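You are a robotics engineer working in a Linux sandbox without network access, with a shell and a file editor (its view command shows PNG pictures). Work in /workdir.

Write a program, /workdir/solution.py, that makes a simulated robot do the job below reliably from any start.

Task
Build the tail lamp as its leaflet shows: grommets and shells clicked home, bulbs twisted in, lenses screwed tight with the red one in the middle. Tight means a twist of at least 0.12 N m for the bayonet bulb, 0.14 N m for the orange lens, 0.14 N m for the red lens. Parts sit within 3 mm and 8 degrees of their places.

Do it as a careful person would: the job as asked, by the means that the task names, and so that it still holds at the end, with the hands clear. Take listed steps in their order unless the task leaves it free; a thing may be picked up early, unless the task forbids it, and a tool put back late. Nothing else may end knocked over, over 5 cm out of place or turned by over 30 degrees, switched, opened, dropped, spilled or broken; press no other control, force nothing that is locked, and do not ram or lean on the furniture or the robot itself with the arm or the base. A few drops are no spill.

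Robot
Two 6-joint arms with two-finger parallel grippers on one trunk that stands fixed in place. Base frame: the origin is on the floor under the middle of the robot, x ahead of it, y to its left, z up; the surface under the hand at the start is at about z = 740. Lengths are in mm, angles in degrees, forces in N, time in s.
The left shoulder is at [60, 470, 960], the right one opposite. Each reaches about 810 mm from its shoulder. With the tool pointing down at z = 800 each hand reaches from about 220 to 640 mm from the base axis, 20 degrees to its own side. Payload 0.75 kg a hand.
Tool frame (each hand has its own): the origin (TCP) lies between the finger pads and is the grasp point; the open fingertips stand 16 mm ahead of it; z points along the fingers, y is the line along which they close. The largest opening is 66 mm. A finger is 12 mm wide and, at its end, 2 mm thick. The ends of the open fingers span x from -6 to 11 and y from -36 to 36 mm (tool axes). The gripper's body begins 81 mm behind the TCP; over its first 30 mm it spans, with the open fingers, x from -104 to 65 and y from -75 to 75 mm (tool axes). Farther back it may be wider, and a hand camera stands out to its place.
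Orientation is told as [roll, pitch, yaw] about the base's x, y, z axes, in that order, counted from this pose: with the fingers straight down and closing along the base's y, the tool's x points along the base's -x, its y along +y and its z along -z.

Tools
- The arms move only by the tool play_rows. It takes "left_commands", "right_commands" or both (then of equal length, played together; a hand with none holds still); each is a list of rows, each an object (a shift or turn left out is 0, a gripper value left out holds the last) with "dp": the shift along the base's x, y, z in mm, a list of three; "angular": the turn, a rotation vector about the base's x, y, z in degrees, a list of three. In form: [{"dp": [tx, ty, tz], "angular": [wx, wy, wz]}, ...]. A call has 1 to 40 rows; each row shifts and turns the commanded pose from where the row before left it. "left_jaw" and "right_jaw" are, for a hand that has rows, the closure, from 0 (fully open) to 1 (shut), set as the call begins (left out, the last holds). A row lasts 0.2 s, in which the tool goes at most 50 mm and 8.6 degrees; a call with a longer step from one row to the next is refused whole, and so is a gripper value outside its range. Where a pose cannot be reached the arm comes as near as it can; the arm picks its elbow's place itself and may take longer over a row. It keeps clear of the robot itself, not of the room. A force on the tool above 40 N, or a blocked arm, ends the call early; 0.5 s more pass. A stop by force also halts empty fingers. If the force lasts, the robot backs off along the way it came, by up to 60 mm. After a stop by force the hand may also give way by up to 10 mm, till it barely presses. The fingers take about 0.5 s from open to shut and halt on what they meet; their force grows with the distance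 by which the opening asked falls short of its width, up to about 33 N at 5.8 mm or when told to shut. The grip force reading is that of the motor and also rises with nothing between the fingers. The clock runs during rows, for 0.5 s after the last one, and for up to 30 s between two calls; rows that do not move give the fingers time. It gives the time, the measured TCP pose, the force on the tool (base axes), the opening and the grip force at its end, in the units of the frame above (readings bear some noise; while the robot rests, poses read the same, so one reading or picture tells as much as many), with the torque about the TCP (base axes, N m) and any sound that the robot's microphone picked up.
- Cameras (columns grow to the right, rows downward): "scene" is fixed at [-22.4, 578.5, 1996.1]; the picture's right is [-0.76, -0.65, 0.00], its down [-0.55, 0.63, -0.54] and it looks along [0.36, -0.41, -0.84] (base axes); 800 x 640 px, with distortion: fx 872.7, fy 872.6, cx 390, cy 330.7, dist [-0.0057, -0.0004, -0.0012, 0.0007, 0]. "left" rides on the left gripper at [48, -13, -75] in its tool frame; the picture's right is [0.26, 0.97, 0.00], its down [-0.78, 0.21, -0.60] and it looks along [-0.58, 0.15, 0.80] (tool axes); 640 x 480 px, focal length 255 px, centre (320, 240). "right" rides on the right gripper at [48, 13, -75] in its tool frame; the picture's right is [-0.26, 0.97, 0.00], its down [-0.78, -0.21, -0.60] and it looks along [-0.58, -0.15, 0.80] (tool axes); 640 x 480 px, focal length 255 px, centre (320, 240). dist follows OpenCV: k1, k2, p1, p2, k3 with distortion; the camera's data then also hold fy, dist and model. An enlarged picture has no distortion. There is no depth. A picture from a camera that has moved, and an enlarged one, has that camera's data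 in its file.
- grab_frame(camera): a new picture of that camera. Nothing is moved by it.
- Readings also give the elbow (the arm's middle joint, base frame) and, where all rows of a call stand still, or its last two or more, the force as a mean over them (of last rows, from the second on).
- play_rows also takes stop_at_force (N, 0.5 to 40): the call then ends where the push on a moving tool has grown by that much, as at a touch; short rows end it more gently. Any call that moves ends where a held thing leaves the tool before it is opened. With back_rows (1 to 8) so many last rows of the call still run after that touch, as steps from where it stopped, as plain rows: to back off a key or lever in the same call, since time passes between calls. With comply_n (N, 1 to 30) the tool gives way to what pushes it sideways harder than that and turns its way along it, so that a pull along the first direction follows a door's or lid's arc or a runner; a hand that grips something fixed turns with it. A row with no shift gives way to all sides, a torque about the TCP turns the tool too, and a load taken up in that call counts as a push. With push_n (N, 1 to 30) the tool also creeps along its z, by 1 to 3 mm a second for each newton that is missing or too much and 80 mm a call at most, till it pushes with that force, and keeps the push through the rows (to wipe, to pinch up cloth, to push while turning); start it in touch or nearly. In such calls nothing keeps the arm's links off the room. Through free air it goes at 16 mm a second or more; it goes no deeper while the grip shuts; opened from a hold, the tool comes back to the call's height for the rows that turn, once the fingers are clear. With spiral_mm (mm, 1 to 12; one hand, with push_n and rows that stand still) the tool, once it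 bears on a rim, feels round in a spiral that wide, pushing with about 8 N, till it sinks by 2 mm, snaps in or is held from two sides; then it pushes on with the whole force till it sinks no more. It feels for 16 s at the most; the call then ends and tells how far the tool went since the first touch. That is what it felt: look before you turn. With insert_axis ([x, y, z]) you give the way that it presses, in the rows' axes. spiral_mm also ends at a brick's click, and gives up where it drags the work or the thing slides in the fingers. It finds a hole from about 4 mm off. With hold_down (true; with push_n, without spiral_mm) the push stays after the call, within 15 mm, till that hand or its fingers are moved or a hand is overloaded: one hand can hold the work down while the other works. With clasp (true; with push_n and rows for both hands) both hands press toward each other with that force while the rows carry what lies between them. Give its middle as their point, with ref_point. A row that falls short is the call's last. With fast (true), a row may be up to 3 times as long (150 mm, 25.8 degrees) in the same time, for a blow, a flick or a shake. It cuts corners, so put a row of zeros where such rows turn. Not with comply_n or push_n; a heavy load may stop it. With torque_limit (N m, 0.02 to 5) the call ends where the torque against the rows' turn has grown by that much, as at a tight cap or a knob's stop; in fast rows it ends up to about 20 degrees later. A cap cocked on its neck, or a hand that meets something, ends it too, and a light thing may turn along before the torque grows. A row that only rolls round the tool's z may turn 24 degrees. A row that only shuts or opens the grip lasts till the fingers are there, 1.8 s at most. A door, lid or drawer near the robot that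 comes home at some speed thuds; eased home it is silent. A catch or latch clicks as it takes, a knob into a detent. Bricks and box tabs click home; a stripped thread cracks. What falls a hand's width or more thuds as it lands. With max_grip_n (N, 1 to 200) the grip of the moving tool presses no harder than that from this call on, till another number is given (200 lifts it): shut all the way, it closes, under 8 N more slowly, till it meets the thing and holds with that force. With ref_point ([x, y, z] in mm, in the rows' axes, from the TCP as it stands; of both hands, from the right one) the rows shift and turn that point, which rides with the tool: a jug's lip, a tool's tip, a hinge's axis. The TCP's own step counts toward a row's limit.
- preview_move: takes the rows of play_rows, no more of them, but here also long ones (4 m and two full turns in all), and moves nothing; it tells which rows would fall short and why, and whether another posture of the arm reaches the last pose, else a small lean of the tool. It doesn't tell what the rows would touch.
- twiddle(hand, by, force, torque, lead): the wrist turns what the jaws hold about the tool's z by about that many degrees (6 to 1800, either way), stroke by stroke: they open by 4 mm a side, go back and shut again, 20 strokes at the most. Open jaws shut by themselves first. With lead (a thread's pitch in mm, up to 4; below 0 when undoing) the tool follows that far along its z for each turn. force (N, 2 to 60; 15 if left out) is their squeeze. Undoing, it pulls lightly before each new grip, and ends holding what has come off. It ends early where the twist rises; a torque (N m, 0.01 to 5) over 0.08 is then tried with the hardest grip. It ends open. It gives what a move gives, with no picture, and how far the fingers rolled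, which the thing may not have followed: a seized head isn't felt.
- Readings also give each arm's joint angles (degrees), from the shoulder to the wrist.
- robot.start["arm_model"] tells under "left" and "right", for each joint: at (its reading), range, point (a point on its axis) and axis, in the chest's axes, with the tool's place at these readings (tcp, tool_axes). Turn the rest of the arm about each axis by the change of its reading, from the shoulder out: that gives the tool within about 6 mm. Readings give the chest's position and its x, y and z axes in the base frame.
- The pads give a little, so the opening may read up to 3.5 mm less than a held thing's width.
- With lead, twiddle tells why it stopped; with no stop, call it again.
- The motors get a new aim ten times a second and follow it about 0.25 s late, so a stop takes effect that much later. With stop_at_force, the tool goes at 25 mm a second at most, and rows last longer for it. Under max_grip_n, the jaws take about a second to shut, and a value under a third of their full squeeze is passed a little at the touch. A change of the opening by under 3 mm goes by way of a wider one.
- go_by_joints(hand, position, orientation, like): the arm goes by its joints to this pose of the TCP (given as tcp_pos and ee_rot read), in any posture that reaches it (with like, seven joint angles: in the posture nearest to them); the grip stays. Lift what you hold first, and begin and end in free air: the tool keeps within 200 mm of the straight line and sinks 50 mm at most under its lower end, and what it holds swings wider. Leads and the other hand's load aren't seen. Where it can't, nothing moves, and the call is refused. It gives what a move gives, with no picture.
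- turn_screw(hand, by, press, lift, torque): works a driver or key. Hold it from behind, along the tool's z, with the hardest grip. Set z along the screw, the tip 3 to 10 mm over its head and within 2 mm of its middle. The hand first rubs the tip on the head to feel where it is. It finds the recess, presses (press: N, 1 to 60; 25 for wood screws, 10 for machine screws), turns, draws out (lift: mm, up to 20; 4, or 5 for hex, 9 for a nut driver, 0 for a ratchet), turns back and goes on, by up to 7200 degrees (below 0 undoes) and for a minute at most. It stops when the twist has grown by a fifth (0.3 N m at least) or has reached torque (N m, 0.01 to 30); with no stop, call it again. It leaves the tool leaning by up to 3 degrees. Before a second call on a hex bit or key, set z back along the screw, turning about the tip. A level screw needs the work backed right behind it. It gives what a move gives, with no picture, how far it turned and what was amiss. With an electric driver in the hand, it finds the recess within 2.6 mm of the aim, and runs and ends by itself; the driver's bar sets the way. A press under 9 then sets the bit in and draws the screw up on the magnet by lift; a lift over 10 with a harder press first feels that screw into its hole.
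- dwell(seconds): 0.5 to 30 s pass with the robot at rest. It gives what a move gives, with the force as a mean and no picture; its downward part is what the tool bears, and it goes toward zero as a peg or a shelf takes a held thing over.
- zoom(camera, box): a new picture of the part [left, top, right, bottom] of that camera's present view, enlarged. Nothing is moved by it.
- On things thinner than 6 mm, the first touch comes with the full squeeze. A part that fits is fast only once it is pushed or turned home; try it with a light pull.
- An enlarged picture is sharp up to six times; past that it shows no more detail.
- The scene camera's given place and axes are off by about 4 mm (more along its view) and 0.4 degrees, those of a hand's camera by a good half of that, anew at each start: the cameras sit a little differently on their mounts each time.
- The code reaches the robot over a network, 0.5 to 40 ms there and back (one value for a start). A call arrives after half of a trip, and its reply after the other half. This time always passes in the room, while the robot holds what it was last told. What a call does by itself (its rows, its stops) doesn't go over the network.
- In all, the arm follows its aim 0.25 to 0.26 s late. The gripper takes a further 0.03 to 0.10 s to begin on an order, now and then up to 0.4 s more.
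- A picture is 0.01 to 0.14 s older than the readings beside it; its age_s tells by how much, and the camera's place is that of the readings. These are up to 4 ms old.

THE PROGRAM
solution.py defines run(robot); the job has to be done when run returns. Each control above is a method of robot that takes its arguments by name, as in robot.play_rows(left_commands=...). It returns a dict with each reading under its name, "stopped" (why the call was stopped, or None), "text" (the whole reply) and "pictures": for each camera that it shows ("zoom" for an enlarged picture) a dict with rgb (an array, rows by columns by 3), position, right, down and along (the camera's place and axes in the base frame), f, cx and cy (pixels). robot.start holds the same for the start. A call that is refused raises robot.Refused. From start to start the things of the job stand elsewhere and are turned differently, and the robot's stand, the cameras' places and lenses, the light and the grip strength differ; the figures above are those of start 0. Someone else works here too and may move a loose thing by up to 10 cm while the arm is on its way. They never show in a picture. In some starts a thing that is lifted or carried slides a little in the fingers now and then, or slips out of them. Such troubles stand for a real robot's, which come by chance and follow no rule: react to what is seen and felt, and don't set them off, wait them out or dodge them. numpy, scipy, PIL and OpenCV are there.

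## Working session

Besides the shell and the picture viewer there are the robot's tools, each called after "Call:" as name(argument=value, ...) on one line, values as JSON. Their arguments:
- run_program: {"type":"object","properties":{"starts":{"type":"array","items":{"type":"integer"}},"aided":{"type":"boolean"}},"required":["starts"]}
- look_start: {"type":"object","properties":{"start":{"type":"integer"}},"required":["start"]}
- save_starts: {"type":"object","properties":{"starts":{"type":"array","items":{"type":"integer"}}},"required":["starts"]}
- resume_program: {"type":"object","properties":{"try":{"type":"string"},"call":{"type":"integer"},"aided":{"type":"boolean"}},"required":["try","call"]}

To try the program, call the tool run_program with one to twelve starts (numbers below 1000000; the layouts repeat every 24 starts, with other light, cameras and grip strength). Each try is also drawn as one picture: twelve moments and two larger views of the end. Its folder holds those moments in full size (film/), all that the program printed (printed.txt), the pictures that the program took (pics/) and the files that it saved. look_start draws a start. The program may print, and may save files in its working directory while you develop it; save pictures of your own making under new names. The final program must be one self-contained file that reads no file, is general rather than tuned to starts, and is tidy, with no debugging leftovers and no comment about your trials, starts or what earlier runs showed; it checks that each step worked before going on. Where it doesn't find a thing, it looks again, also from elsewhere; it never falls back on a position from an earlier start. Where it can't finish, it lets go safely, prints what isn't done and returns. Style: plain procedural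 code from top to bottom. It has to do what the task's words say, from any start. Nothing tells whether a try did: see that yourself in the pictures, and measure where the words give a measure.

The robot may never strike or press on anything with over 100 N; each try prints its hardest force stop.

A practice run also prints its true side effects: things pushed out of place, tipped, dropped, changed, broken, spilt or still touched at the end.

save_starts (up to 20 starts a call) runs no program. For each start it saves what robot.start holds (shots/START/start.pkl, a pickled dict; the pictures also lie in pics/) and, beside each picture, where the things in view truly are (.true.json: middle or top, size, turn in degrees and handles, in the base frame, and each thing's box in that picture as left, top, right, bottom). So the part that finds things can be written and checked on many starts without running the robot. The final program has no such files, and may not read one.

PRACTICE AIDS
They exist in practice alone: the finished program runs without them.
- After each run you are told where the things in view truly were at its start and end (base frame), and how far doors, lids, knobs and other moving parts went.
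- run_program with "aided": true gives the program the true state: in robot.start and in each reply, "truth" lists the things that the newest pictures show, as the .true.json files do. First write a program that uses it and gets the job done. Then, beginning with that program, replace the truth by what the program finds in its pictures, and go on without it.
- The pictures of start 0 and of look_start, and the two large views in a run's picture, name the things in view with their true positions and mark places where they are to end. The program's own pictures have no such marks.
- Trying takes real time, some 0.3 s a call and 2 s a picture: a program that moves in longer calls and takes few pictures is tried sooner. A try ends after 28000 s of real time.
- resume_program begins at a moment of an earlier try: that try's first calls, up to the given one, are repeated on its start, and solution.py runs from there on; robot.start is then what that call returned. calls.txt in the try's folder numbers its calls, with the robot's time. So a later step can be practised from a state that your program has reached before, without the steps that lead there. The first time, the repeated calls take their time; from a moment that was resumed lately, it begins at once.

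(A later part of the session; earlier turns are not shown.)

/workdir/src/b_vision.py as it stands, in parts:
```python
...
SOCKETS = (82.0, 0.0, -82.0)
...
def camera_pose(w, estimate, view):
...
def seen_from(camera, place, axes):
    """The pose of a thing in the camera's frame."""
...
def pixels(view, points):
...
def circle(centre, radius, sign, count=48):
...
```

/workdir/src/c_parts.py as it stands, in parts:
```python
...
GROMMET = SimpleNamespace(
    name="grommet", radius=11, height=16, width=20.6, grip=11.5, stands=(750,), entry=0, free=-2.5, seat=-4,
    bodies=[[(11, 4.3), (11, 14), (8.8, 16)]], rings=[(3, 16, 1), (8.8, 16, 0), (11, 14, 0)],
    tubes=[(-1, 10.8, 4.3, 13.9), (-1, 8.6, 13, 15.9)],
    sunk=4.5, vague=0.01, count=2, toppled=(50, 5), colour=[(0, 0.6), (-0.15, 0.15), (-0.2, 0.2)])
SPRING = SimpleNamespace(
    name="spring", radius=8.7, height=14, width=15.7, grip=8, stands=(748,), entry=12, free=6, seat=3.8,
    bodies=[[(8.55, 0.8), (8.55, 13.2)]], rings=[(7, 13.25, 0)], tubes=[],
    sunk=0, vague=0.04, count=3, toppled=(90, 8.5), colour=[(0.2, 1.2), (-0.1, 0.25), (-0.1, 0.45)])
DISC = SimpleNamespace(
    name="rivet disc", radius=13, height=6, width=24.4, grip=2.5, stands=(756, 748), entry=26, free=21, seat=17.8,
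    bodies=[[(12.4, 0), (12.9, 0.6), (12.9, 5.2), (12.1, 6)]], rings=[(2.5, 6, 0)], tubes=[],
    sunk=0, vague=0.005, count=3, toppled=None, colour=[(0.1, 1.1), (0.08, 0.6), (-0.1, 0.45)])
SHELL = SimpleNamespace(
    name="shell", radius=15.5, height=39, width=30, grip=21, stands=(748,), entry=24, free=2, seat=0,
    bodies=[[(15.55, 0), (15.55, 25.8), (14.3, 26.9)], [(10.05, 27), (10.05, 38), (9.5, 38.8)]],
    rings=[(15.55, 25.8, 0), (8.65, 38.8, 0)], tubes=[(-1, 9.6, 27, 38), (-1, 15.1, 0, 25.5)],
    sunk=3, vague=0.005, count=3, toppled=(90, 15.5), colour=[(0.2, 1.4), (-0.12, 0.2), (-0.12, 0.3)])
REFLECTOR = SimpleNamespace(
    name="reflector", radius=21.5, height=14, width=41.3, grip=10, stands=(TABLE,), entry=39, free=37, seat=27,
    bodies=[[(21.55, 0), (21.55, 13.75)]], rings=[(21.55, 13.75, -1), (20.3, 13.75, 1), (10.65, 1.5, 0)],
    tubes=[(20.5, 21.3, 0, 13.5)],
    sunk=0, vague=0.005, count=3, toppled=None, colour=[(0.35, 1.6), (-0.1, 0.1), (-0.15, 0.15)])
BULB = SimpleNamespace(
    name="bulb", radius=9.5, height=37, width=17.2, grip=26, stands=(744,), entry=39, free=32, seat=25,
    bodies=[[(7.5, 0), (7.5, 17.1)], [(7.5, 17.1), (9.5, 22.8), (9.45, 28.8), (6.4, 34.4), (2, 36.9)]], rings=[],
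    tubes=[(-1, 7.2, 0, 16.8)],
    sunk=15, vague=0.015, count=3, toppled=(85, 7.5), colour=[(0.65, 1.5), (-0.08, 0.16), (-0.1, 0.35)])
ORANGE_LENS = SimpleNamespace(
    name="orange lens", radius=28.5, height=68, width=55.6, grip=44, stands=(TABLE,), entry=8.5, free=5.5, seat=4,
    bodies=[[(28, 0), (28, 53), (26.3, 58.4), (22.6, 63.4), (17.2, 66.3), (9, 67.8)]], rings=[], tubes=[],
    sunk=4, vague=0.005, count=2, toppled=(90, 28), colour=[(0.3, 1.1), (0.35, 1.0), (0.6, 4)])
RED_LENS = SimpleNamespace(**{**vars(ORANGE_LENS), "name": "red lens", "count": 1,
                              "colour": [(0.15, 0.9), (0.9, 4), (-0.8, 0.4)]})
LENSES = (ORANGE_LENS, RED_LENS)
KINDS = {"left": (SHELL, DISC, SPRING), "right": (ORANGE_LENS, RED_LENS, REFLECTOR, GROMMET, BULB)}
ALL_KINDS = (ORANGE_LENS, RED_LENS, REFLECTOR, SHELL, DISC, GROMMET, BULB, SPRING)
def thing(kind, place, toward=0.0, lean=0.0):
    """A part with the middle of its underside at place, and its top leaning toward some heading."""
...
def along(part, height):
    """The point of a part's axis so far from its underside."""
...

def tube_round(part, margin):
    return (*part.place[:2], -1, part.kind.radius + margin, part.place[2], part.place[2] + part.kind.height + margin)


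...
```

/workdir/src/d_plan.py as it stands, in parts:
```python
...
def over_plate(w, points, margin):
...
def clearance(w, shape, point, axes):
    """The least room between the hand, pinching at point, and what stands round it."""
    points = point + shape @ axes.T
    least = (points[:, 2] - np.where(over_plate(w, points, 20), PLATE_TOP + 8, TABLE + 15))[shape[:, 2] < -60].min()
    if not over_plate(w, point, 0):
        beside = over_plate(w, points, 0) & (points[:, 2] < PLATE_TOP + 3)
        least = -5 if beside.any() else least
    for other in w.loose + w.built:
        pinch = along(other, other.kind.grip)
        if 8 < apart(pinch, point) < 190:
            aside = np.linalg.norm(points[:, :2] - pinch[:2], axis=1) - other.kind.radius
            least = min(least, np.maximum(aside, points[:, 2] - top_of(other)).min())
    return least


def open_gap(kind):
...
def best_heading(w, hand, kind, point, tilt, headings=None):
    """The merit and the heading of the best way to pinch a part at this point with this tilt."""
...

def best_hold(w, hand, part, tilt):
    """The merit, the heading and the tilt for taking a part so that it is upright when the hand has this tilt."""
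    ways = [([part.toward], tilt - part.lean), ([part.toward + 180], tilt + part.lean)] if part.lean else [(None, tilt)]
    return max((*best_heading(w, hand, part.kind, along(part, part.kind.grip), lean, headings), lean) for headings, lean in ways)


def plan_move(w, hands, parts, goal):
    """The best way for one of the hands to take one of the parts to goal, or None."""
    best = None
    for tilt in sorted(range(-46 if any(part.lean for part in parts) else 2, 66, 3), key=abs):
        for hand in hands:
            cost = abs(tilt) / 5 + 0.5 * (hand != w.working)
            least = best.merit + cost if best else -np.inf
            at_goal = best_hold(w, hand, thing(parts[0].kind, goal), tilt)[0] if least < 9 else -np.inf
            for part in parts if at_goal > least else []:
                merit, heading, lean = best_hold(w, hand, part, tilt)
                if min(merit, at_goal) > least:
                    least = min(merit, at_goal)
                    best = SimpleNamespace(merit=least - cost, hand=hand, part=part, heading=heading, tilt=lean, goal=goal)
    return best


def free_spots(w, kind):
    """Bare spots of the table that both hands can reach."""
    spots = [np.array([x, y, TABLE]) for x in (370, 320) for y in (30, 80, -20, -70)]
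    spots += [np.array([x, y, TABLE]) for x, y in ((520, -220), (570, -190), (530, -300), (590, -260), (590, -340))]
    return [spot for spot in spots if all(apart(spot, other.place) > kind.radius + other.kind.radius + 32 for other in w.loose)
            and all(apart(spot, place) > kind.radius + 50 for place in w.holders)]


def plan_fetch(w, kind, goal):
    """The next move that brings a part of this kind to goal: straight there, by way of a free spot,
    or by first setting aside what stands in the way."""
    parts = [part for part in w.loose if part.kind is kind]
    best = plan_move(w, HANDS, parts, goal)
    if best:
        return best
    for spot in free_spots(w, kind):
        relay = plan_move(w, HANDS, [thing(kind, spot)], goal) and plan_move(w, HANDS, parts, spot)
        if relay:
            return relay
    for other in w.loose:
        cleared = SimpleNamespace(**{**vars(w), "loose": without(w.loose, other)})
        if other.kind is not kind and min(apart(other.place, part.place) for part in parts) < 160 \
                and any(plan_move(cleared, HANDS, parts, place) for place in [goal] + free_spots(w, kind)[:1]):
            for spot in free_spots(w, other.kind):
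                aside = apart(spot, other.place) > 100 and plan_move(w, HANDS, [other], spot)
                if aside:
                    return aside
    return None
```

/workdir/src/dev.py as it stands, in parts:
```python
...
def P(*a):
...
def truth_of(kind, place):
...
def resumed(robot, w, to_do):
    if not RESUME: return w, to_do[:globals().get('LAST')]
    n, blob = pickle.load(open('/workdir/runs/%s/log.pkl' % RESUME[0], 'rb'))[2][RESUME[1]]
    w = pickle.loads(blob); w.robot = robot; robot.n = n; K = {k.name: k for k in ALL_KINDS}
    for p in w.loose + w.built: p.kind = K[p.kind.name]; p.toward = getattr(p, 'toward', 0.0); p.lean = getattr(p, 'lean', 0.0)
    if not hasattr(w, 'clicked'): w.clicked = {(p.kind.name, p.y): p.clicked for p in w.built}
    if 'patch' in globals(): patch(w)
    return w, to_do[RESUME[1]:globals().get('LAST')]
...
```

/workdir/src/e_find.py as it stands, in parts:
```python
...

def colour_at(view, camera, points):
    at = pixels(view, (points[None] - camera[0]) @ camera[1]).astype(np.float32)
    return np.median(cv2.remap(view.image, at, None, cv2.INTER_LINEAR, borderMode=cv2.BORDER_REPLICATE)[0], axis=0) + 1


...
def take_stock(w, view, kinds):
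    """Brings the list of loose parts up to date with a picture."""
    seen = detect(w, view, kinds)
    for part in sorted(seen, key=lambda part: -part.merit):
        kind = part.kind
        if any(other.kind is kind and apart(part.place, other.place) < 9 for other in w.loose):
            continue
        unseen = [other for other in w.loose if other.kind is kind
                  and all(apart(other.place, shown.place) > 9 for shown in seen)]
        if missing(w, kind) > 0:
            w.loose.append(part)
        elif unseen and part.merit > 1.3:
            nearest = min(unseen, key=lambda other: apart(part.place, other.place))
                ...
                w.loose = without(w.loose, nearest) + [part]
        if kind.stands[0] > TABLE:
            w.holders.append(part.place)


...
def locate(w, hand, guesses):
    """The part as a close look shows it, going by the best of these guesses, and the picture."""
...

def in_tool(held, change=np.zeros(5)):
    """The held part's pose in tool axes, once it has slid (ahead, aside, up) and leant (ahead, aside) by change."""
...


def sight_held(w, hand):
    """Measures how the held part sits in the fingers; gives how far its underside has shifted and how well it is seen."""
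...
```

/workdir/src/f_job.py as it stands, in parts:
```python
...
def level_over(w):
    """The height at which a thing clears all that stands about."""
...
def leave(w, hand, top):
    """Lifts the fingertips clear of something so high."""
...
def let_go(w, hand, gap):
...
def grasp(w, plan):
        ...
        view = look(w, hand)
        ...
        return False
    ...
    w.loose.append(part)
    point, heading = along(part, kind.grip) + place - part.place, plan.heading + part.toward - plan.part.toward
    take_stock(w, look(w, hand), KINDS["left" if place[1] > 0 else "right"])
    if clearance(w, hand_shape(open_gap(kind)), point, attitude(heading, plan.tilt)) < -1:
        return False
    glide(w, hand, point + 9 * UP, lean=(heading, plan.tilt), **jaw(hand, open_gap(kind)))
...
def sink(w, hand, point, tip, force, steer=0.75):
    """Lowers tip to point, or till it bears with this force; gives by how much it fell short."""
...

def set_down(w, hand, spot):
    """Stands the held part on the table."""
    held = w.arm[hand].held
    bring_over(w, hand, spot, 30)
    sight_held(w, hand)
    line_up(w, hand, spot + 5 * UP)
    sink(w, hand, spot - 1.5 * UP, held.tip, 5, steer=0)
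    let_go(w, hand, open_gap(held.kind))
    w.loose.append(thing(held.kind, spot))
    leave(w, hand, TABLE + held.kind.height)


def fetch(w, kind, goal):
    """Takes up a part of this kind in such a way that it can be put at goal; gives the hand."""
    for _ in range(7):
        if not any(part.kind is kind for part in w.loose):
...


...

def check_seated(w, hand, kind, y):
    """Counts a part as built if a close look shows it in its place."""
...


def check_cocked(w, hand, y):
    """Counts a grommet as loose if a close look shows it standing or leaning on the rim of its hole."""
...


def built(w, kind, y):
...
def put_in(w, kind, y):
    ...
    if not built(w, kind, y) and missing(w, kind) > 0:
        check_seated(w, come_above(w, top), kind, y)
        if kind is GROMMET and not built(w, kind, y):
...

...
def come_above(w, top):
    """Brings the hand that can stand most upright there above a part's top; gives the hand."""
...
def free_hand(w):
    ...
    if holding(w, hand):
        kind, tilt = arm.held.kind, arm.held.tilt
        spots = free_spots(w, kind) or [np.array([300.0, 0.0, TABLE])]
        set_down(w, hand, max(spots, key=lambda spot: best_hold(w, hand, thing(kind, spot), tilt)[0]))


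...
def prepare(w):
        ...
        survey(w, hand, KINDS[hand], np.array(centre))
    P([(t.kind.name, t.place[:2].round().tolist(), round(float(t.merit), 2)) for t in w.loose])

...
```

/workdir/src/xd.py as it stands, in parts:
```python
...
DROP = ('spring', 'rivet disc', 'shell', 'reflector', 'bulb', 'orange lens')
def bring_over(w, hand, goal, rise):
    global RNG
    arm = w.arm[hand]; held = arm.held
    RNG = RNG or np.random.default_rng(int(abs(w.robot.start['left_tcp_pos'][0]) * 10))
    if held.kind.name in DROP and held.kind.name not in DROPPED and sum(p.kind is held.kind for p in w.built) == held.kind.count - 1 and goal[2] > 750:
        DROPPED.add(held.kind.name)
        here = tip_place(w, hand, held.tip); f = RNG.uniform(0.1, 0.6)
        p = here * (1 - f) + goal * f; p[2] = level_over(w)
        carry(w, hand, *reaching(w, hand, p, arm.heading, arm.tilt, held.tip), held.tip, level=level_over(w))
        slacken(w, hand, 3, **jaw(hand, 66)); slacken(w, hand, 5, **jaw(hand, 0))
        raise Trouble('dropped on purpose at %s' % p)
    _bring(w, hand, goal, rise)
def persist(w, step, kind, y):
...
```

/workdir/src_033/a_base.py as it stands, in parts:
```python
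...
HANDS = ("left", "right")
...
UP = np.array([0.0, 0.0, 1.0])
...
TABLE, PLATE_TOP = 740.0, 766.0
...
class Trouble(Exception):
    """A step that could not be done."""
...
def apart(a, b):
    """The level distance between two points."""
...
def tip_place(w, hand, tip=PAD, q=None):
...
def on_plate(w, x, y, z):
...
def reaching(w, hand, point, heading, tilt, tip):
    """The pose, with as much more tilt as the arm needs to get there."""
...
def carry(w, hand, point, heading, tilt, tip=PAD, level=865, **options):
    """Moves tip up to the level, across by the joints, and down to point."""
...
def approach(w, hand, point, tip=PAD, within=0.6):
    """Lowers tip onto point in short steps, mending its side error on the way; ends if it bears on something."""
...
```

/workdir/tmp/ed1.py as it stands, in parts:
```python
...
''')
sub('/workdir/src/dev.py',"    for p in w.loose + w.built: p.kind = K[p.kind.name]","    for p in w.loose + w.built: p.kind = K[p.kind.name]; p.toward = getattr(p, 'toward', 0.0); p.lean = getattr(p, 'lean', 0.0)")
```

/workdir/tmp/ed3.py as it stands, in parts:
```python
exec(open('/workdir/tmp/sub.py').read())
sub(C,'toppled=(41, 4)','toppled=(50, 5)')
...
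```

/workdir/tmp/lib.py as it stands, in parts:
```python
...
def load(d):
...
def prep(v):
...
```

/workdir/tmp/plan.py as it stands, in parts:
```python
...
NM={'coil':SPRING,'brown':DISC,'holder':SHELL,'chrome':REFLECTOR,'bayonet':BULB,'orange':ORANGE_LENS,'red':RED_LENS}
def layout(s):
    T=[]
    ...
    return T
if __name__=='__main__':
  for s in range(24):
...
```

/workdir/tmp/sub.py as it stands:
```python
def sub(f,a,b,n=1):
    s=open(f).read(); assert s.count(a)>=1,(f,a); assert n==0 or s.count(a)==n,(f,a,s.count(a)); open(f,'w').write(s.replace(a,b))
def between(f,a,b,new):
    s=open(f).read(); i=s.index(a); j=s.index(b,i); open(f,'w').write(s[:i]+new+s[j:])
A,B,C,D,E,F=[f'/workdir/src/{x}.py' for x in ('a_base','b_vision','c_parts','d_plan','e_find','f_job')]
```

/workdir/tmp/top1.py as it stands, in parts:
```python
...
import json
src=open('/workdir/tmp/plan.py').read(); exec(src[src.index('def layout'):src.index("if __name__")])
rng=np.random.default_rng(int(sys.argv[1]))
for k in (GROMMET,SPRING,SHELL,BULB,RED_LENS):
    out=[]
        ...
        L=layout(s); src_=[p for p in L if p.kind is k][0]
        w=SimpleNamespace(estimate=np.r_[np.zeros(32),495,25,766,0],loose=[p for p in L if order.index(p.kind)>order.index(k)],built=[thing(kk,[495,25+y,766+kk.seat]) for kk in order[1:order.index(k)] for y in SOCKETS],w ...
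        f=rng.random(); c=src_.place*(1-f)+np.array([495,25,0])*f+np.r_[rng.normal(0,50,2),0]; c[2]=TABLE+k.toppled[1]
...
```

```bash
cd /workdir; cat > tmp/t4.py <<'EOF'
exec(open('/workdir/tmp/lib.py').read())
import re
R=[]
for d in sorted(glob.glob('/workdir/runs/03[038]_*')):
    d=os.path.basename(d); notes=open(f'/workdir/runs/{d}/notes.txt').read()
    want={int(m[1]):m[2] for m in re.finditer(r'\[(\d+) \d+s\] seated\? (spring|bulb)',notes)}
    L,V,S=load(d)
    for v in V:
        if v.n in want and v.box:
            prep(v); k=SPRING if want[v.n]=='spring' else BULB
            y=min(SOCKETS,key=lambda y: np.linalg.norm(pixels(v,seen_from(v.cam,on_plate(v.w,0,y,k.seat+k.height/2),np.eye(3))[0])-[320,240]))
            false=d[:3]=='038' and v.n in (205,243,207,202,717,705,726)
            R.append((k.name,false,d,v.n,v.png,v.f,v.centre,v.cam,on_plate(v.w,0,y,k.seat),np.packbits(v.mask)))
pickle.dump(R,open('/workdir/tmp/seat.pkl','wb')); print(len(R))
EOF
python3 tmp/t4.py; cat > tmp/t5.py <<'EOF'
exec(open('/workdir/tmp/lib.py').read())
R=pickle.load(open('/workdir/tmp/seat.pkl','rb')); O={}
for name,false,d,n,png,f,c,cam,place,mask in R:
    v=SimpleNamespace(rgb=cv2.imdecode(png,1),f=f,centre=c); v.image=cv2.GaussianBlur(v.rgb.astype(np.float32),(0,0),0.7)
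    if name=='spring':
        pts=np.vstack([circle(place+z*UP,7.8,0) for z in range(2,14,2)])[:,:3]
        def at(p): return cv2.remap(np.log(v.image.mean(2)+5),pixels(v,(p[None]-cam[0])@cam[1]).astype(np.float32),None,cv2.INTER_LINEAR)[0]
        val=[np.percentile(abs(at(pts+1.2*UP)-at(pts)),q) for q in (50,70)]
    else:
        val=[]
        for z,r in ((17,4),(17,6),(8,4)):
            col=colour_at(v,cam,circle(place+z*UP,r,0)[:,:3]); val+=[np.log(col[0]/col[1]),np.log(col[1]/col[2])]
    O.setdefault((name,false),[]).append(val)
for k,v in O.items():
    v=np.array(v); print(k,len(v)); print(np.sort(v,0)[[0,1,2,len(v)//2,-2,-1]].T)
EOF
python3 tmp/t5.py
```

```text
147
('spring', False) 72
[[0.1  0.1  0.11 0.19 0.28 0.28]
 [0.22 0.23 0.24 0.34 0.49 0.5 ]]
('bulb', False) 68
[[-0.01 -0.    0.    0.06  0.12  0.15]
 [ 0.07  0.08  0.1   0.19  0.35  0.35]
 [-0.01 -0.    0.01  0.07  0.15  0.16]
 [ 0.09  0.09  0.1   0.25  0.55  0.6 ]
 [-0.02  0.02  0.02  0.1   0.2   0.25]
 [ 0.1   0.11  0.12  0.54  0.86  0.87]]
('spring', True) 4
[[0.04 0.04 0.04 0.04 0.04 0.04]
 [0.08 0.08 0.09 0.09 0.09 0.1 ]]
('bulb', True) 3
[[0.17 0.18 0.33 0.18 0.18 0.33]
 [0.14 0.19 0.25 0.19 0.19 0.25]
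 [0.16 0.22 0.32 0.22 0.22 0.32]
 [0.22 0.25 0.35 0.25 0.25 0.35]
 [0.29 0.31 0.41 0.31 0.31 0.41]
 [0.17 0.23 0.25 0.23 0.23 0.25]]
```

```bash
cd /workdir; cat > tmp/t6.py <<'EOF'
exec(open('/workdir/tmp/lib.py').read())
O={True:[],False:[]}
for d in sorted(glob.glob('/workdir/runs/03[038]_*')):
    d=os.path.basename(d); L,V,S=load(d)
    for v in V:
        if 'come_over' in v.caller and any(n=='reflector' for n,p in v.built) and not any('lens' in n for n,p in v.built):
            prep(v); tip=tip_place(v.w,v.hand); y=min(SOCKETS,key=lambda y:apart(tip,on_plate(v.w,0,y,0))); place=on_plate(v.w,0,y,25)
            has=any(n=='bulb' and apart(p,place)<9 for n,p in v.built)
            if d[:3]=='038' and has: continue
            row=[]
            for z,r in ((17,4),(12,4),(8,4)):
                col=colour_at(v,v.cam,circle(place+z*UP,r,0)[:,:3]); row+=[np.log(col[1]/col[2])-np.log(col[0]/col[1]),np.log(col[0]/col[1])]
            O[has].append(row)
for k,v in O.items():
    v=np.array(v); print(k,len(v)); print(np.sort(v,0)[[0,1,2,len(v)//2,-2,-1]].T)
EOF
python3 tmp/t6.py
```

```text
True 62
[[ 0.03  0.04  0.06  0.1   0.15  0.18]
 [-0.01 -0.01 -0.01  0.05  0.1   0.1 ]
 [ 0.05  0.05  0.07  0.12  0.24  0.35]
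 [-0.01 -0.    0.    0.06  0.11  0.11]
 [ 0.06  0.06  0.07  0.14  0.57  0.65]
 [-0.   -0.   -0.    0.07  0.19  0.19]]
False 13
[[-0.18 -0.17 -0.12 -0.02  0.17  0.31]
 [ 0.02  0.15  0.18  0.22  0.36  0.4 ]
 [-0.05 -0.05  0.01  0.1   0.19  0.37]
 [ 0.06  0.22  0.23  0.27  0.35  0.4 ]
 [-0.2  -0.11 -0.11 -0.05  0.18  0.2 ]
 [ 0.12  0.3   0.31  0.33  0.52  0.54]]
```

```bash
cd /workdir; cat > tmp/ed4.py <<'EOF'
exec(open('/workdir/tmp/sub.py').read())
sub(C,'LENSES = (ORANGE_LENS, RED_LENS)\n','PEDESTAL = SimpleNamespace(radius=9, height=6, grip=0)\nLENSES = (ORANGE_LENS, RED_LENS)\n')
sub(C,'def tube_round','''def slant_of(kind):
    """By how much a part may lean when it is let go, and still tip onto its underside."""
    return min(55 * kind.radius / kind.height, 24)


def tube_round''')
sub(D,'for other in w.loose + w.built:\n        pinch','for other in w.loose + w.built + w.holders:\n        pinch')
sub(D,'all(apart(spot, place) > kind.radius + 50 for place in w.holders)','all(apart(spot, holder.place) > kind.radius + 50 for holder in w.holders)')
sub(E,'''        if kind.stands[0] > TABLE:
            w.holders.append(part.place)
''','')
sub(F,'''    P([(t.kind.name''','''    w.holders = [thing(PEDESTAL, part.place) for part in w.loose if part.place[2] > TABLE]
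    P([(t.kind.name''')
between(D,'def best_hold','def free_spots','''def best_hold(w, hand, part, tilt, slant=0):
    """The merit, heading and tilt for taking a part so that it is upright, but for slant, when the hand has this tilt."""
    lean, point = max(part.lean - slant, 0), along(part, part.kind.grip)
    ways = [([part.toward], tilt - lean), ([part.toward + 180], tilt + lean)] if part.lean else [(None, tilt)]
    return max((*best_heading(w, hand, part.kind, point, first, headings), first) for headings, first in ways)


def plan_move(w, parts, goal, slant=0):
    """The best way for either hand to take one of the parts to goal, or None."""
    best = None
    for tilt in sorted(range(-52, 72, 3) if any(part.lean for part in parts) else range(2, 66, 3), key=abs):
        for hand in HANDS:
            cost = abs(tilt) / 5 + 0.5 * (hand != w.working)
            least = best.merit + cost if best else -np.inf
            at_goal = best_hold(w, hand, thing(parts[0].kind, goal), tilt)[0] if least < 9 else -np.inf
            for part in parts if at_goal > least else []:
                merit, heading, first = best_hold(w, hand, part, tilt, slant)
                if min(merit, at_goal) > least:
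                    least = min(merit, at_goal)
                    best = SimpleNamespace(merit=least - cost, hand=hand, part=part, heading=heading, tilt=first, goal=goal)
    return best


''')
sub(D,'plan_move(w, HANDS, ','plan_move(w, ',0)
sub(D,'plan_move(cleared, HANDS, ','plan_move(cleared, ')
sub(D,'''    for spot in free_spots(w, kind):
        relay = plan_move(w, [thing(kind, spot)], goal) and plan_move(w, parts, spot)
        if relay:
            return relay
''','''    for slant in (0, slant_of(kind)):
        for spot in free_spots(w, kind):
            relay = plan_move(w, [thing(kind, spot)], goal) and plan_move(w, parts, spot, slant)
            if relay:
                return relay
''')
sub(E,'''def colour_at(view, camera, points):
    at = pixels(view, (points[None] - camera[0]) @ camera[1]).astype(np.float32)
    return np.median(cv2.remap(view.image, at, None, cv2.INTER_LINEAR, borderMode=cv2.BORDER_REPLICATE)[0], axis=0) + 1
''','''def colours_at(view, camera, points):
    at = pixels(view, (points[None] - camera[0]) @ camera[1]).astype(np.float32)
    return cv2.remap(view.image, at, None, cv2.INTER_LINEAR, borderMode=cv2.BORDER_REPLICATE)[0] + 1


def colour_at(view, camera, points):
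    return np.median(colours_at(view, camera, points), axis=0)
''')
sub(E,'def in_tool(','''def looks_empty(w, view, part):
    """Whether a spring's post shows no coils, or a bulb's socket the brown disc; their edges are much like the parts'."""
    camera = camera_pose(w, w.estimate, view)
    if part.kind is SPRING:
        coils = np.vstack([circle(along(part, z), 7.8, 0)[:, :3] for z in range(2, 14, 2)])
        low, high = (np.log(colours_at(view, camera, coils + rise * UP).mean(1) + 4) for rise in (0, 1.2))
        return np.percentile(abs(high - low), 70) < 0.15
    red, green, _ = colour_at(view, camera, circle(along(part, 12), 4, 0)[:, :3])
    return part.kind is BULB and red > 1.19 * green


def in_tool(''')
between(F,'def check_seated','def check_cocked','''def check_seated(w, hand, kind, y, doubtful=False):
    """Counts a part as built if a close look shows it in its place."""
    part = thing(kind, on_plate(w, 0, y, kind.seat))
    seen, view = locate(w, hand, [part])
    P('seated?', kind.name, seen.place - part.place, 'merit %.2f' % seen.merit, looks_empty(w, view, part), truth_of(kind, seen.place))
    in_place = seen.merit - apart(seen.place, part.place) / 10 > 0.86 and abs(seen.place[2] - part.place[2]) < 5
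    if in_place and not (doubtful and (seen.merit < 1.08 or looks_empty(w, view, part))):
        part.y = y
        w.built.append(part)


''')
sub(F,'check_seated(w, come_above(w, top), kind, y)','check_seated(w, come_above(w, top), kind, y, doubtful=True)')
sub(F,'''plan.heading + part.toward - plan.part.toward
''','''plan.heading + part.toward - plan.part.toward
    if kind is DISC and stand < DISC.stands[0]:
        point[2] += 1.8 + 3 * np.sin(np.radians(plan.tilt))
''')
sub(F,'''def bring_over(w, hand, goal, rise):
    """Carries the held part upright to so high above goal."""
    held = w.arm[hand].held
    merit, heading, tilt = max((merit - abs(more), heading, held.tilt + more) for more in (0, 2, 4, 6, 9, -3, -6)
                               for merit, heading, _ in [best_hold(w, hand, thing(held.kind, goal), held.tilt + more)])
    if merit == -np.inf:
        raise Trouble("the %s has turned in the fingers" % held.kind.name)
    level = level_over(w) + held.kind.radius * abs(np.sin(np.radians(held.tilt - w.arm[hand].tilt)))
    carry(w, hand, *reaching(w, hand, goal + rise * UP, heading, tilt, held.tip), held.tip, level=level)
''','''def overhang(arm):
    """How far the held part's rim hangs below the middle of its underside."""
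    return arm.held.kind.radius * abs(np.sin(np.radians(arm.held.tilt - arm.tilt)))


def best_stand(w, hand, goal, slant):
    """The merit, heading and tilt of the best way to hold the held part at goal, upright but for at most slant."""
    held = w.arm[hand].held
    ways = [best_hold(w, hand, thing(held.kind, goal), held.tilt + more) for more in np.linspace(-slant, slant, 9)]
    return max((merit - abs(tilt - held.tilt), heading, tilt) for merit, heading, tilt in ways)


def bring_over(w, hand, goal, rise, slant=8):
    """Carries the held part to so high above goal."""
    arm = w.arm[hand]
    merit, heading, tilt = best_stand(w, hand, goal, slant)
    if merit == -np.inf:
        raise Trouble("the %s has turned in the fingers" % arm.held.kind.name)
    carry(w, hand, *reaching(w, hand, goal + rise * UP, heading, tilt, arm.held.tip), arm.held.tip,
          level=level_over(w) + overhang(arm))
''')
between(F,'def set_down','def fetch','''def set_down(w, hand, spot):
    """Stands the held part on the table; where the arm cannot hold it upright, it tips home as it is let go."""
    arm, held = w.arm[hand], w.arm[hand].held
    for _ in range(2):
        bring_over(w, hand, spot, 35, slant_of(held.kind) + 3)
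        if sight_held(w, hand)[0] < 2.5:
            break
    approach(w, hand, spot + (overhang(arm) + 5) * UP, held.tip, within=1.5)
    sink(w, hand, spot + (overhang(arm) - 1.5) * UP, held.tip, 5, steer=0)
    let_go(w, hand, open_gap(held.kind))
    w.loose.append(thing(held.kind, spot))
    leave(w, hand, TABLE + held.kind.height)


''')
sub(F,'''        kind, tilt = arm.held.kind, arm.held.tilt
        spots = free_spots(w, kind) or [np.array([300.0, 0.0, TABLE])]
        set_down(w, hand, max(spots, key=lambda spot: best_hold(w, hand, thing(kind, spot), tilt)[0]))
''','''        spots = free_spots(w, arm.held.kind) or [np.array([300.0, 0.0, TABLE])]
        set_down(w, hand, max(spots, key=lambda spot: best_stand(w, hand, spot, slant_of(arm.held.kind))[0]))
''')
sub('/workdir/src/dev.py',"    if not hasattr(w, 'clicked')","    w.holders = [thing(PEDESTAL, getattr(p, 'place', p)) for p in w.holders]\n    if not hasattr(w, 'clicked')")
sub('/workdir/tmp/top1.py','w.holders=[p.place for','w.holders=[thing(PEDESTAL,p.place) for')
sub('/workdir/tmp/top1.py','(GROMMET,SPRING,SHELL,BULB,RED_LENS)','[(SPRING,SHELL),(BULB,RED_LENS)][int(sys.argv[1])%2]')
EOF
python3 tmp/ed4.py; (timeout 560 python3 tmp/top1.py 0 & timeout 560 python3 tmp/top1.py 1; wait)
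```

```text
bulb ------DDDDDDDDDDDDDDDDDr
spring ---------DDDDDDDDDDDDrrr
shell ----------DDDDDDDDDDDDDr
red lens -----------------DDDDDrr
```

```bash
cd /workdir; cat > tmp/top2.py <<'EOF'
exec(open('/workdir/tmp/lib.py').read())
import json
src=open('/workdir/tmp/plan.py').read(); exec(src[src.index('def layout'):src.index("if __name__")])
rng=np.random.default_rng(5)
def rng_(v): return '%d..%d'%(min(v),max(v)) if v else '-'
for k in (SPRING,SHELL,RED_LENS):
    n=0
    while n<7:
        s=rng.integers(24); order=[GROMMET,SPRING,DISC,SHELL,REFLECTOR,BULB,RED_LENS,ORANGE_LENS]
        L=layout(s); src_=[p for p in L if p.kind is k][0]
        w=SimpleNamespace(estimate=np.r_[np.zeros(32),495,25,766,0],loose=[p for p in L if order.index(p.kind)>order.index(k)],built=[thing(kk,[495,25+y,766+kk.seat]) for kk in order[1:order.index(k)] for y in SOCKETS],working='right'); w.holders=[thing(PEDESTAL,p.place) for p in L if p.kind.stands[0]>TABLE]
        if n==0:
            for sp in free_spots(w,k)[::2]: print(' spot',sp[:2],[(h,rng_([t for t in range(-60,90,5) if best_hold(w,h,thing(k,sp),t)[0]>-99])) for h in HANDS])
        f=rng.random(); c=src_.place*(1-f)+np.array([495,25,0])*f+np.r_[rng.normal(0,50,2),0]; c[2]=TABLE+k.toppled[1]
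        p=thing(k,c,rng.uniform(0,360),k.toppled[0]); m=along(p,k.height/2)
        if over_plate(w,m,k.radius+8) or any(apart(m,o.place)<o.kind.radius+k.radius+8 for o in w.loose): continue
        n+=1
        print(k.name,m[:2].round(),round(p.toward),[(h[0],d,rng_([t for t in range(-60,90,5) if best_heading(w,h,k,along(p,k.grip),t,[p.toward+d])[0]>-99])) for h in HANDS for d in (0,180)])
EOF
python3 tmp/top2.py
```

```text
 spot [370.  30.] [('left', '-30..50'), ('right', '-15..50')]
 spot [370. -20.] [('left', '-25..50'), ('right', '-25..50')]
 spot [320.  30.] [('left', '-25..50'), ('right', '-25..50')]
 spot [320. -20.] [('left', '-25..50'), ('right', '-25..50')]
 spot [ 590. -340.] [('left', '-'), ('right', '-35..50')]
 spot [370.  30.] [('left', '-30..50'), ('right', '-15..50')]
 spot [370. -20.] [('left', '-25..50'), ('right', '-25..50')]
 spot [320.  80.] [('left', '-35..50'), ('right', '10..50')]
 spot [320. -70.] [('left', '5..50'), ('right', '-35..50')]
 spot [ 590. -340.] [('left', '-'), ('right', '-35..50')]
spring [394. 232.] 18 [('l', 0, '-20..50'), ('l', 180, '-35..25'), ('r', 0, '-'), ('r', 180, '-')]
spring [432. 110.] 351 [('l', 0, '-20..50'), ('l', 180, '-35..25'), ('r', 0, '-'), ('r', 180, '-')]
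spring [391.  59.] 177 [('l', 0, '-35..25'), ('l', 180, '-20..45'), ('r', 0, '-20..-20'), ('r', 180, '25..25')]
spring [316. 322.] 317 [('l', 0, '-15..10'), ('l', 180, '-5..-5'), ('r', 0, '-'), ('r', 180, '-')]
spring [510. 379.] 82 [('l', 0, '-35..35'), ('l', 180, '-30..50'), ('r', 0, '-'), ('r', 180, '-')]
spring [430. 140.] 117 [('l', 0, '-35..10'), ('l', 180, '-5..45'), ('r', 0, '-'), ('r', 180, '-')]
spring [459. 234.] 161 [('l', 0, '-20..-10'), ('l', 180, '-30..20'), ('r', 0, '-'), ('r', 180, '-')]
 spot [370.  30.] [('left', '-30..55'), ('right', '-15..50')]
 spot [370. -20.] [('left', '-25..50'), ('right', '-30..50')]
 spot [320.  80.] [('left', '-40..55'), ('right', '10..55')]
 spot [320. -70.] [('left', '5..55'), ('right', '-35..55')]
shell [398.  93.] 288 [('l', 0, '-20..50'), ('l', 180, '-40..25'), ('r', 0, '-30..-30'), ('r', 180, '35..35')]
shell [394. 158.] 336 [('l', 0, '-25..40'), ('l', 180, '-35..15'), ('r', 0, '-'), ('r', 180, '-')]
shell [418. 338.] 342 [('l', 0, '-'), ('l', 180, '-'), ('r', 0, '-'), ('r', 180, '-')]
shell [573.  53.] 267 [('l', 0, '-'), ('l', 180, '-'), ('r', 0, '-'), ('r', 180, '-')]
shell [422. 332.] 136 [('l', 0, '-10..25'), ('l', 180, '-25..5'), ('r', 0, '-'), ('r', 180, '-')]
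shell [560.  53.] 357 [('l', 0, '25..30'), ('l', 180, '-30..-20'), ('r', 0, '-'), ('r', 180, '-')]
shell [430. 195.] 345 [('l', 0, '-30..40'), ('l', 180, '-40..35'), ('r', 0, '-'), ('r', 180, '-')]
 spot [370.  30.] [('left', '-30..70'), ('right', '-5..60')]
 spot [370. -20.] [('left', '-20..60'), ('right', '-25..70')]
 spot [320.  80.] [('left', '-40..70'), ('right', '10..70')]
 spot [ 520. -220.] [('left', '-'), ('right', '-50..70')]
 spot [ 530. -300.] [('left', '-'), ('right', '-50..70')]
 spot [ 590. -340.] [('left', '-'), ('right', '-50..70')]
 spot [370.  30.] [('left', '-30..70'), ('right', '-5..60')]
 spot [370. -20.] [('left', '-20..60'), ('right', '-25..70')]
 spot [320.  80.] [('left', '-40..70'), ('right', '10..70')]
 spot [320. -70.] [('left', '10..70'), ('right', '-40..70')]
 spot [ 570. -190.] [('left', '-'), ('right', '-25..70')]
 spot [370.  30.] [('left', '-30..70'), ('right', '-5..60')]
 spot [370. -20.] [('left', '-20..60'), ('right', '-25..70')]
 spot [320.  30.] [('left', '-40..70'), ('right', '-30..70')]
 spot [320. -20.] [('left', '-40..70'), ('right', '-40..70')]
 spot [ 520. -220.] [('left', '-'), ('right', '-40..70')]
 spot [ 530. -300.] [('left', '-'), ('right', '-50..70')]
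red lens [628. -60.] 146 [('l', 0, '-'), ('l', 180, '-'), ('r', 0, '-'), ('r', 180, '-')]
red lens [708. -95.] 38 [('l', 0, '-'), ('l', 180, '-'), ('r', 0, '-'), ('r', 180, '-')]
red lens [575. -68.] 1 [('l', 0, '-'), ('l', 180, '-'), ('r', 0, '-'), ('r', 180, '-')]
red lens [ 601. -197.] 320 [('l', 0, '-'), ('l', 180, '-'), ('r', 0, '20..50'), ('r', 180, '-30..-10')]
red lens [583.  78.] 121 [('l', 0, '-15..-15'), ('l', 180, '20..25'), ('r', 0, '-'), ('r', 180, '-')]
red lens [ 669. -148.] 18 [('l', 0, '-'), ('l', 180, '-'), ('r', 0, '40..45'), ('r', 180, '-35..-35')]
red lens [676. -55.] 339 [('l', 0, '-'), ('l', 180, '-'), ('r', 0, '-'), ('r', 180, '-')]
```

```bash
cd /workdir; sed -i 's/^def bring_over(w, hand, goal, rise):/def bring_over(w, hand, goal, rise, slant=8):/; s/_bring(w, hand, goal, rise)$/_bring(w, hand, goal, rise, slant)/' src/xd.py; ./build.sh src/f_job.py src/xd.py src/dev.py
```

```text
(no output)
```

Call:
run_program(starts=[26,28,31,33], aided=true)

```text
start 26: the program ran to its end; ended at 1220 s after 766 calls; force stops 0; side effects: none; picture: runs/039_start26/film.png
truly, at the start (base frame, mm): coil spring middle [383.0, 350.0, 755.0], turned -71.0 degrees; brown rivet disc middle [437.0, 369.0, 759.0], turned -71.0 degrees; chrome reflector middle [573.0, -140.0, 747.0], turned -94.0 degrees; coil spring middle [402.0, 293.0, 755.0], turned -1.0 degrees; brown rivet disc middle [457.0, 312.0, 759.0], turned -46.0 degrees; chrome reflector middle [535.0, -244.0, 747.0], turned -113.0 degrees; coil spring middle [422.0, 236.0, 755.0], turned 69.0 degrees; brown rivet disc middle [477.0, 255.0, 759.0], turned -21.0 degrees; holder shell middle [492.0, 388.0, 767.0], turned -71.0 degrees; bayonet bulb middle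 [404.0, -193.0, 762.0], turned -81.0 degrees; orange lens middle [697.0, -257.0, 774.0], turned -111.0 degrees; holder shell middle [512.0, 331.0, 767.0], turned -71.0 degrees; bayonet bulb middle [411.0, -237.0, 762.0], turned -81.0 degrees; red lens middle [669.0, -156.0, 774.0], turned -103.0 degrees; holder shell middle [532.0, 274.0, 767.0], turned -71.0 degrees; bayonet bulb middle [418.0, -282.0, 762.0], turned -81.0 degrees
truly, at the end (base frame, mm): coil spring middle [495.0, 107.0, 777.0], turned -72.0 degrees; brown rivet disc middle [495.0, 107.0, 787.0], turned -36.0 degrees; chrome reflector middle [495.0, 25.0, 800.0], turned -69.0 degrees; chrome reflector middle [495.0, -57.0, 800.0], turned -94.0 degrees; chrome reflector middle [551.0, -298.0, 747.0], turned -72.0 degrees; holder shell middle [495.0, -57.0, 786.0], turned -62.0 degrees; bayonet bulb middle [495.0, -57.0, 810.0], turned -76.0 degrees; orange lens middle [495.0, -57.0, 804.0], turned -96.0 degrees; holder shell middle [495.0, 25.0, 786.0], turned -99.0 degrees; red lens middle [495.0, 25.0, 804.0], turned -81.0 degrees; holder shell middle [637.0, -12.0, 756.0], turned -56.0 degrees; orange lens middle [495.0, 107.0, 804.0], turned -23.0 degrees; mounting grommet middle [495.0, 161.0, 768.0], turned -134.0 degrees; mounting grommet middle [495.0, -111.0, 768.0], turned -106.0 degrees; bulb rest middle [419.0, -280.0, 748.0], turned -81.0 degrees; parts board middle [453.0, 311.0, 750.0], turned -71.0 degrees
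The tail lamp is built.

start 28: the program ran to its end; ended at 1274 s after 925 calls; force stops 0; side effects: none; picture: runs/039_start28/film.png
truly, at the start (base frame, mm): coil spring middle [454.0, 342.0, 755.0], turned -98.0 degrees; brown rivet disc middle [512.0, 334.0, 759.0], turned -98.0 degrees; chrome reflector middle [604.0, -199.0, 747.0], turned -108.0 degrees; coil spring middle [446.0, 283.0, 755.0], turned -28.0 degrees; brown rivet disc middle [503.0, 275.0, 759.0], turned -73.0 degrees; chrome reflector middle [518.0, -198.0, 747.0], turned -81.0 degrees; coil spring middle [437.0, 224.0, 755.0], turned 42.0 degrees; brown rivet disc middle [495.0, 215.0, 759.0], turned -48.0 degrees; chrome reflector middle [548.0, -381.0, 747.0], turned -77.0 degrees; holder shell middle [569.0, 326.0, 767.0], turned -98.0 degrees; bayonet bulb middle [427.0, -163.0, 762.0], turned -90.0 degrees; orange lens middle [719.0, -231.0, 774.0], turned -68.0 degrees; holder shell middle [561.0, 267.0, 767.0], turned -98.0 degrees; bayonet bulb middle [427.0, -208.0, 762.0], turned -90.0 degrees; red lens middle [651.0, -103.0, 774.0], turned -120.0 degrees; holder shell middle [552.0, 207.0, 767.0], turned -98.0 degrees
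truly, at the end (base frame, mm): brown rivet disc middle [495.0, 107.0, 787.0], turned 163.0 degrees; chrome reflector middle [495.0, 25.0, 800.0], turned -85.0 degrees; coil spring middle [496.0, 107.0, 777.0], turned -60.0 degrees; chrome reflector middle [495.0, -57.0, 800.0], turned -93.0 degrees; chrome reflector middle [495.0, 107.0, 800.0], turned -72.0 degrees; bayonet bulb middle [495.0, 25.0, 810.0], turned -120.0 degrees; orange lens middle [495.0, 107.0, 804.0], turned -6.0 degrees; holder shell middle [495.0, 107.0, 786.0], turned -112.0 degrees; bayonet bulb middle [491.0, -136.0, 749.0], turned 2.0 degrees; red lens middle [495.0, 25.0, 804.0], turned -100.0 degrees; holder shell middle [495.0, -57.0, 786.0], turned -157.0 degrees; bayonet bulb middle [495.0, 107.0, 810.0], turned -104.0 degrees; orange lens middle [495.0, -57.0, 804.0], turned -107.0 degrees; mounting grommet middle [495.0, -111.0, 768.0], turned -116.0 degrees; mounting grommet middle [495.0, 161.0, 768.0], turned -33.0 degrees; parts board middle [503.0, 276.0, 750.0], turned -98.0 degrees
The tail lamp is built.

start 31: the program ran to its end; ended at 913 s after 693 calls; force stops 0; side effects: none; picture: runs/039_start31/film.png
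truly, at the start (base frame, mm): coil spring middle [436.0, 408.0, 755.0], turned -91.0 degrees; brown rivet disc middle [493.0, 406.0, 759.0], turned -91.0 degrees; chrome reflector middle [547.0, -206.0, 747.0], turned -94.0 degrees; coil spring middle [434.0, 348.0, 755.0], turned -21.0 degrees; brown rivet disc middle [492.0, 346.0, 759.0], turned -66.0 degrees; chrome reflector middle [538.0, -287.0, 747.0], turned -97.0 degrees; coil spring middle [433.0, 288.0, 755.0], turned 49.0 degrees; brown rivet disc middle [491.0, 286.0, 759.0], turned -41.0 degrees; chrome reflector middle [469.0, -383.0, 747.0], turned -110.0 degrees; holder shell middle [551.0, 405.0, 767.0], turned -91.0 degrees; bayonet bulb middle [340.0, -158.0, 762.0], turned -53.0 degrees; orange lens middle [653.0, -246.0, 774.0], turned -125.0 degrees; holder shell middle [550.0, 345.0, 767.0], turned -91.0 degrees; bayonet bulb middle [367.0, -193.0, 762.0], turned -53.0 degrees; red lens middle [633.0, -129.0, 774.0], turned -70.0 degrees; holder shell middle [549.0, 285.0, 767.0], turned -91.0 degrees
truly, at the end (base frame, mm): coil spring middle [495.0, 107.0, 777.0], turned -104.0 degrees; brown rivet disc middle [495.0, 107.0, 787.0], turned -116.0 degrees; chrome reflector middle [495.0, 25.0, 800.0], turned -45.0 degrees; chrome reflector middle [529.0, -248.0, 747.0], turned -96.0 degrees; chrome reflector middle [495.0, -57.0, 800.0], turned -75.0 degrees; holder shell middle [495.0, 25.0, 786.0], turned -128.0 degrees; bayonet bulb middle [495.0, -57.0, 810.0], turned -57.0 degrees; orange lens middle [495.0, 107.0, 804.0], turned -65.0 degrees; holder shell middle [694.0, 151.0, 755.0], turned 158.0 degrees; bayonet bulb middle [394.0, -165.0, 749.0], turned 13.0 degrees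; red lens middle [495.0, 25.0, 804.0], turned -52.0 degrees; holder shell middle [495.0, -57.0, 786.0], turned -159.0 degrees; bayonet bulb middle [495.0, 25.0, 810.0], turned -89.0 degrees; orange lens middle [495.0, -57.0, 804.0], turned -80.0 degrees; mounting grommet middle [495.0, 161.0, 768.0], turned -3.0 degrees; mounting grommet middle [495.0, -111.0, 768.0], turned 3.0 degrees
The tail lamp is built.

start 33: the program ran to its end; ended at 1669 s after 974 calls; force stops 0; side effects: none; picture: runs/039_start33/film.png
truly, at the start (base frame, mm): coil spring middle [419.0, 331.0, 755.0], turned -75.0 degrees; brown rivet disc middle [475.0, 346.0, 759.0], turned -75.0 degrees; chrome reflector middle [552.0, -158.0, 747.0], turned -100.0 degrees; coil spring middle [435.0, 273.0, 755.0], turned -5.0 degrees; brown rivet disc middle [491.0, 288.0, 759.0], turned -50.0 degrees; chrome reflector middle [618.0, -274.0, 747.0], turned -93.0 degrees; coil spring middle [450.0, 215.0, 755.0], turned 65.0 degrees; brown rivet disc middle [506.0, 231.0, 759.0], turned -25.0 degrees; chrome reflector middle [534.0, -314.0, 747.0], turned -82.0 degrees; holder shell middle [531.0, 361.0, 767.0], turned -75.0 degrees; bayonet bulb middle [466.0, -178.0, 762.0], turned -101.0 degrees; orange lens middle [699.0, -255.0, 774.0], turned -98.0 degrees; holder shell middle [547.0, 304.0, 767.0], turned -75.0 degrees; bayonet bulb middle [457.0, -222.0, 762.0], turned -101.0 degrees; red lens middle [619.0, -44.0, 774.0], turned -89.0 degrees; holder shell middle [562.0, 246.0, 767.0], turned -75.0 degrees
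truly, at the end (base frame, mm): brown rivet disc middle [495.0, 106.0, 787.0], turned -93.0 degrees; chrome reflector middle [495.0, -57.0, 795.0], turned -142.0 degrees; coil spring middle [495.0, 106.0, 777.0], turned 11.0 degrees; chrome reflector middle [495.0, 25.0, 800.0], turned -58.0 degrees; brown rivet disc middle [495.0, -58.0, 787.0], turned -97.0 degrees; chrome reflector middle [495.0, 107.0, 800.0], turned -84.0 degrees; holder shell middle [495.0, -57.0, 786.0], turned -66.0 degrees; bayonet bulb middle [495.0, 25.0, 810.0], turned -116.0 degrees; orange lens middle [708.0, -207.0, 768.0], turned -12.0 degrees; holder shell middle [495.0, 25.0, 786.0], turned -100.0 degrees; bayonet bulb middle [469.0, -118.0, 775.0], turned -94.0 degrees; red lens middle [495.0, 25.0, 804.0], turned -96.0 degrees; holder shell middle [495.0, 107.0, 786.0], turned -163.0 degrees; bayonet bulb middle [495.0, 107.0, 810.0], turned -106.0 degrees; orange lens middle [495.0, 107.0, 804.0], turned 13.0 degrees; mounting grommet middle [495.0, -111.0, 768.0], turned -114.0 degrees
The tail lamp is built.
```

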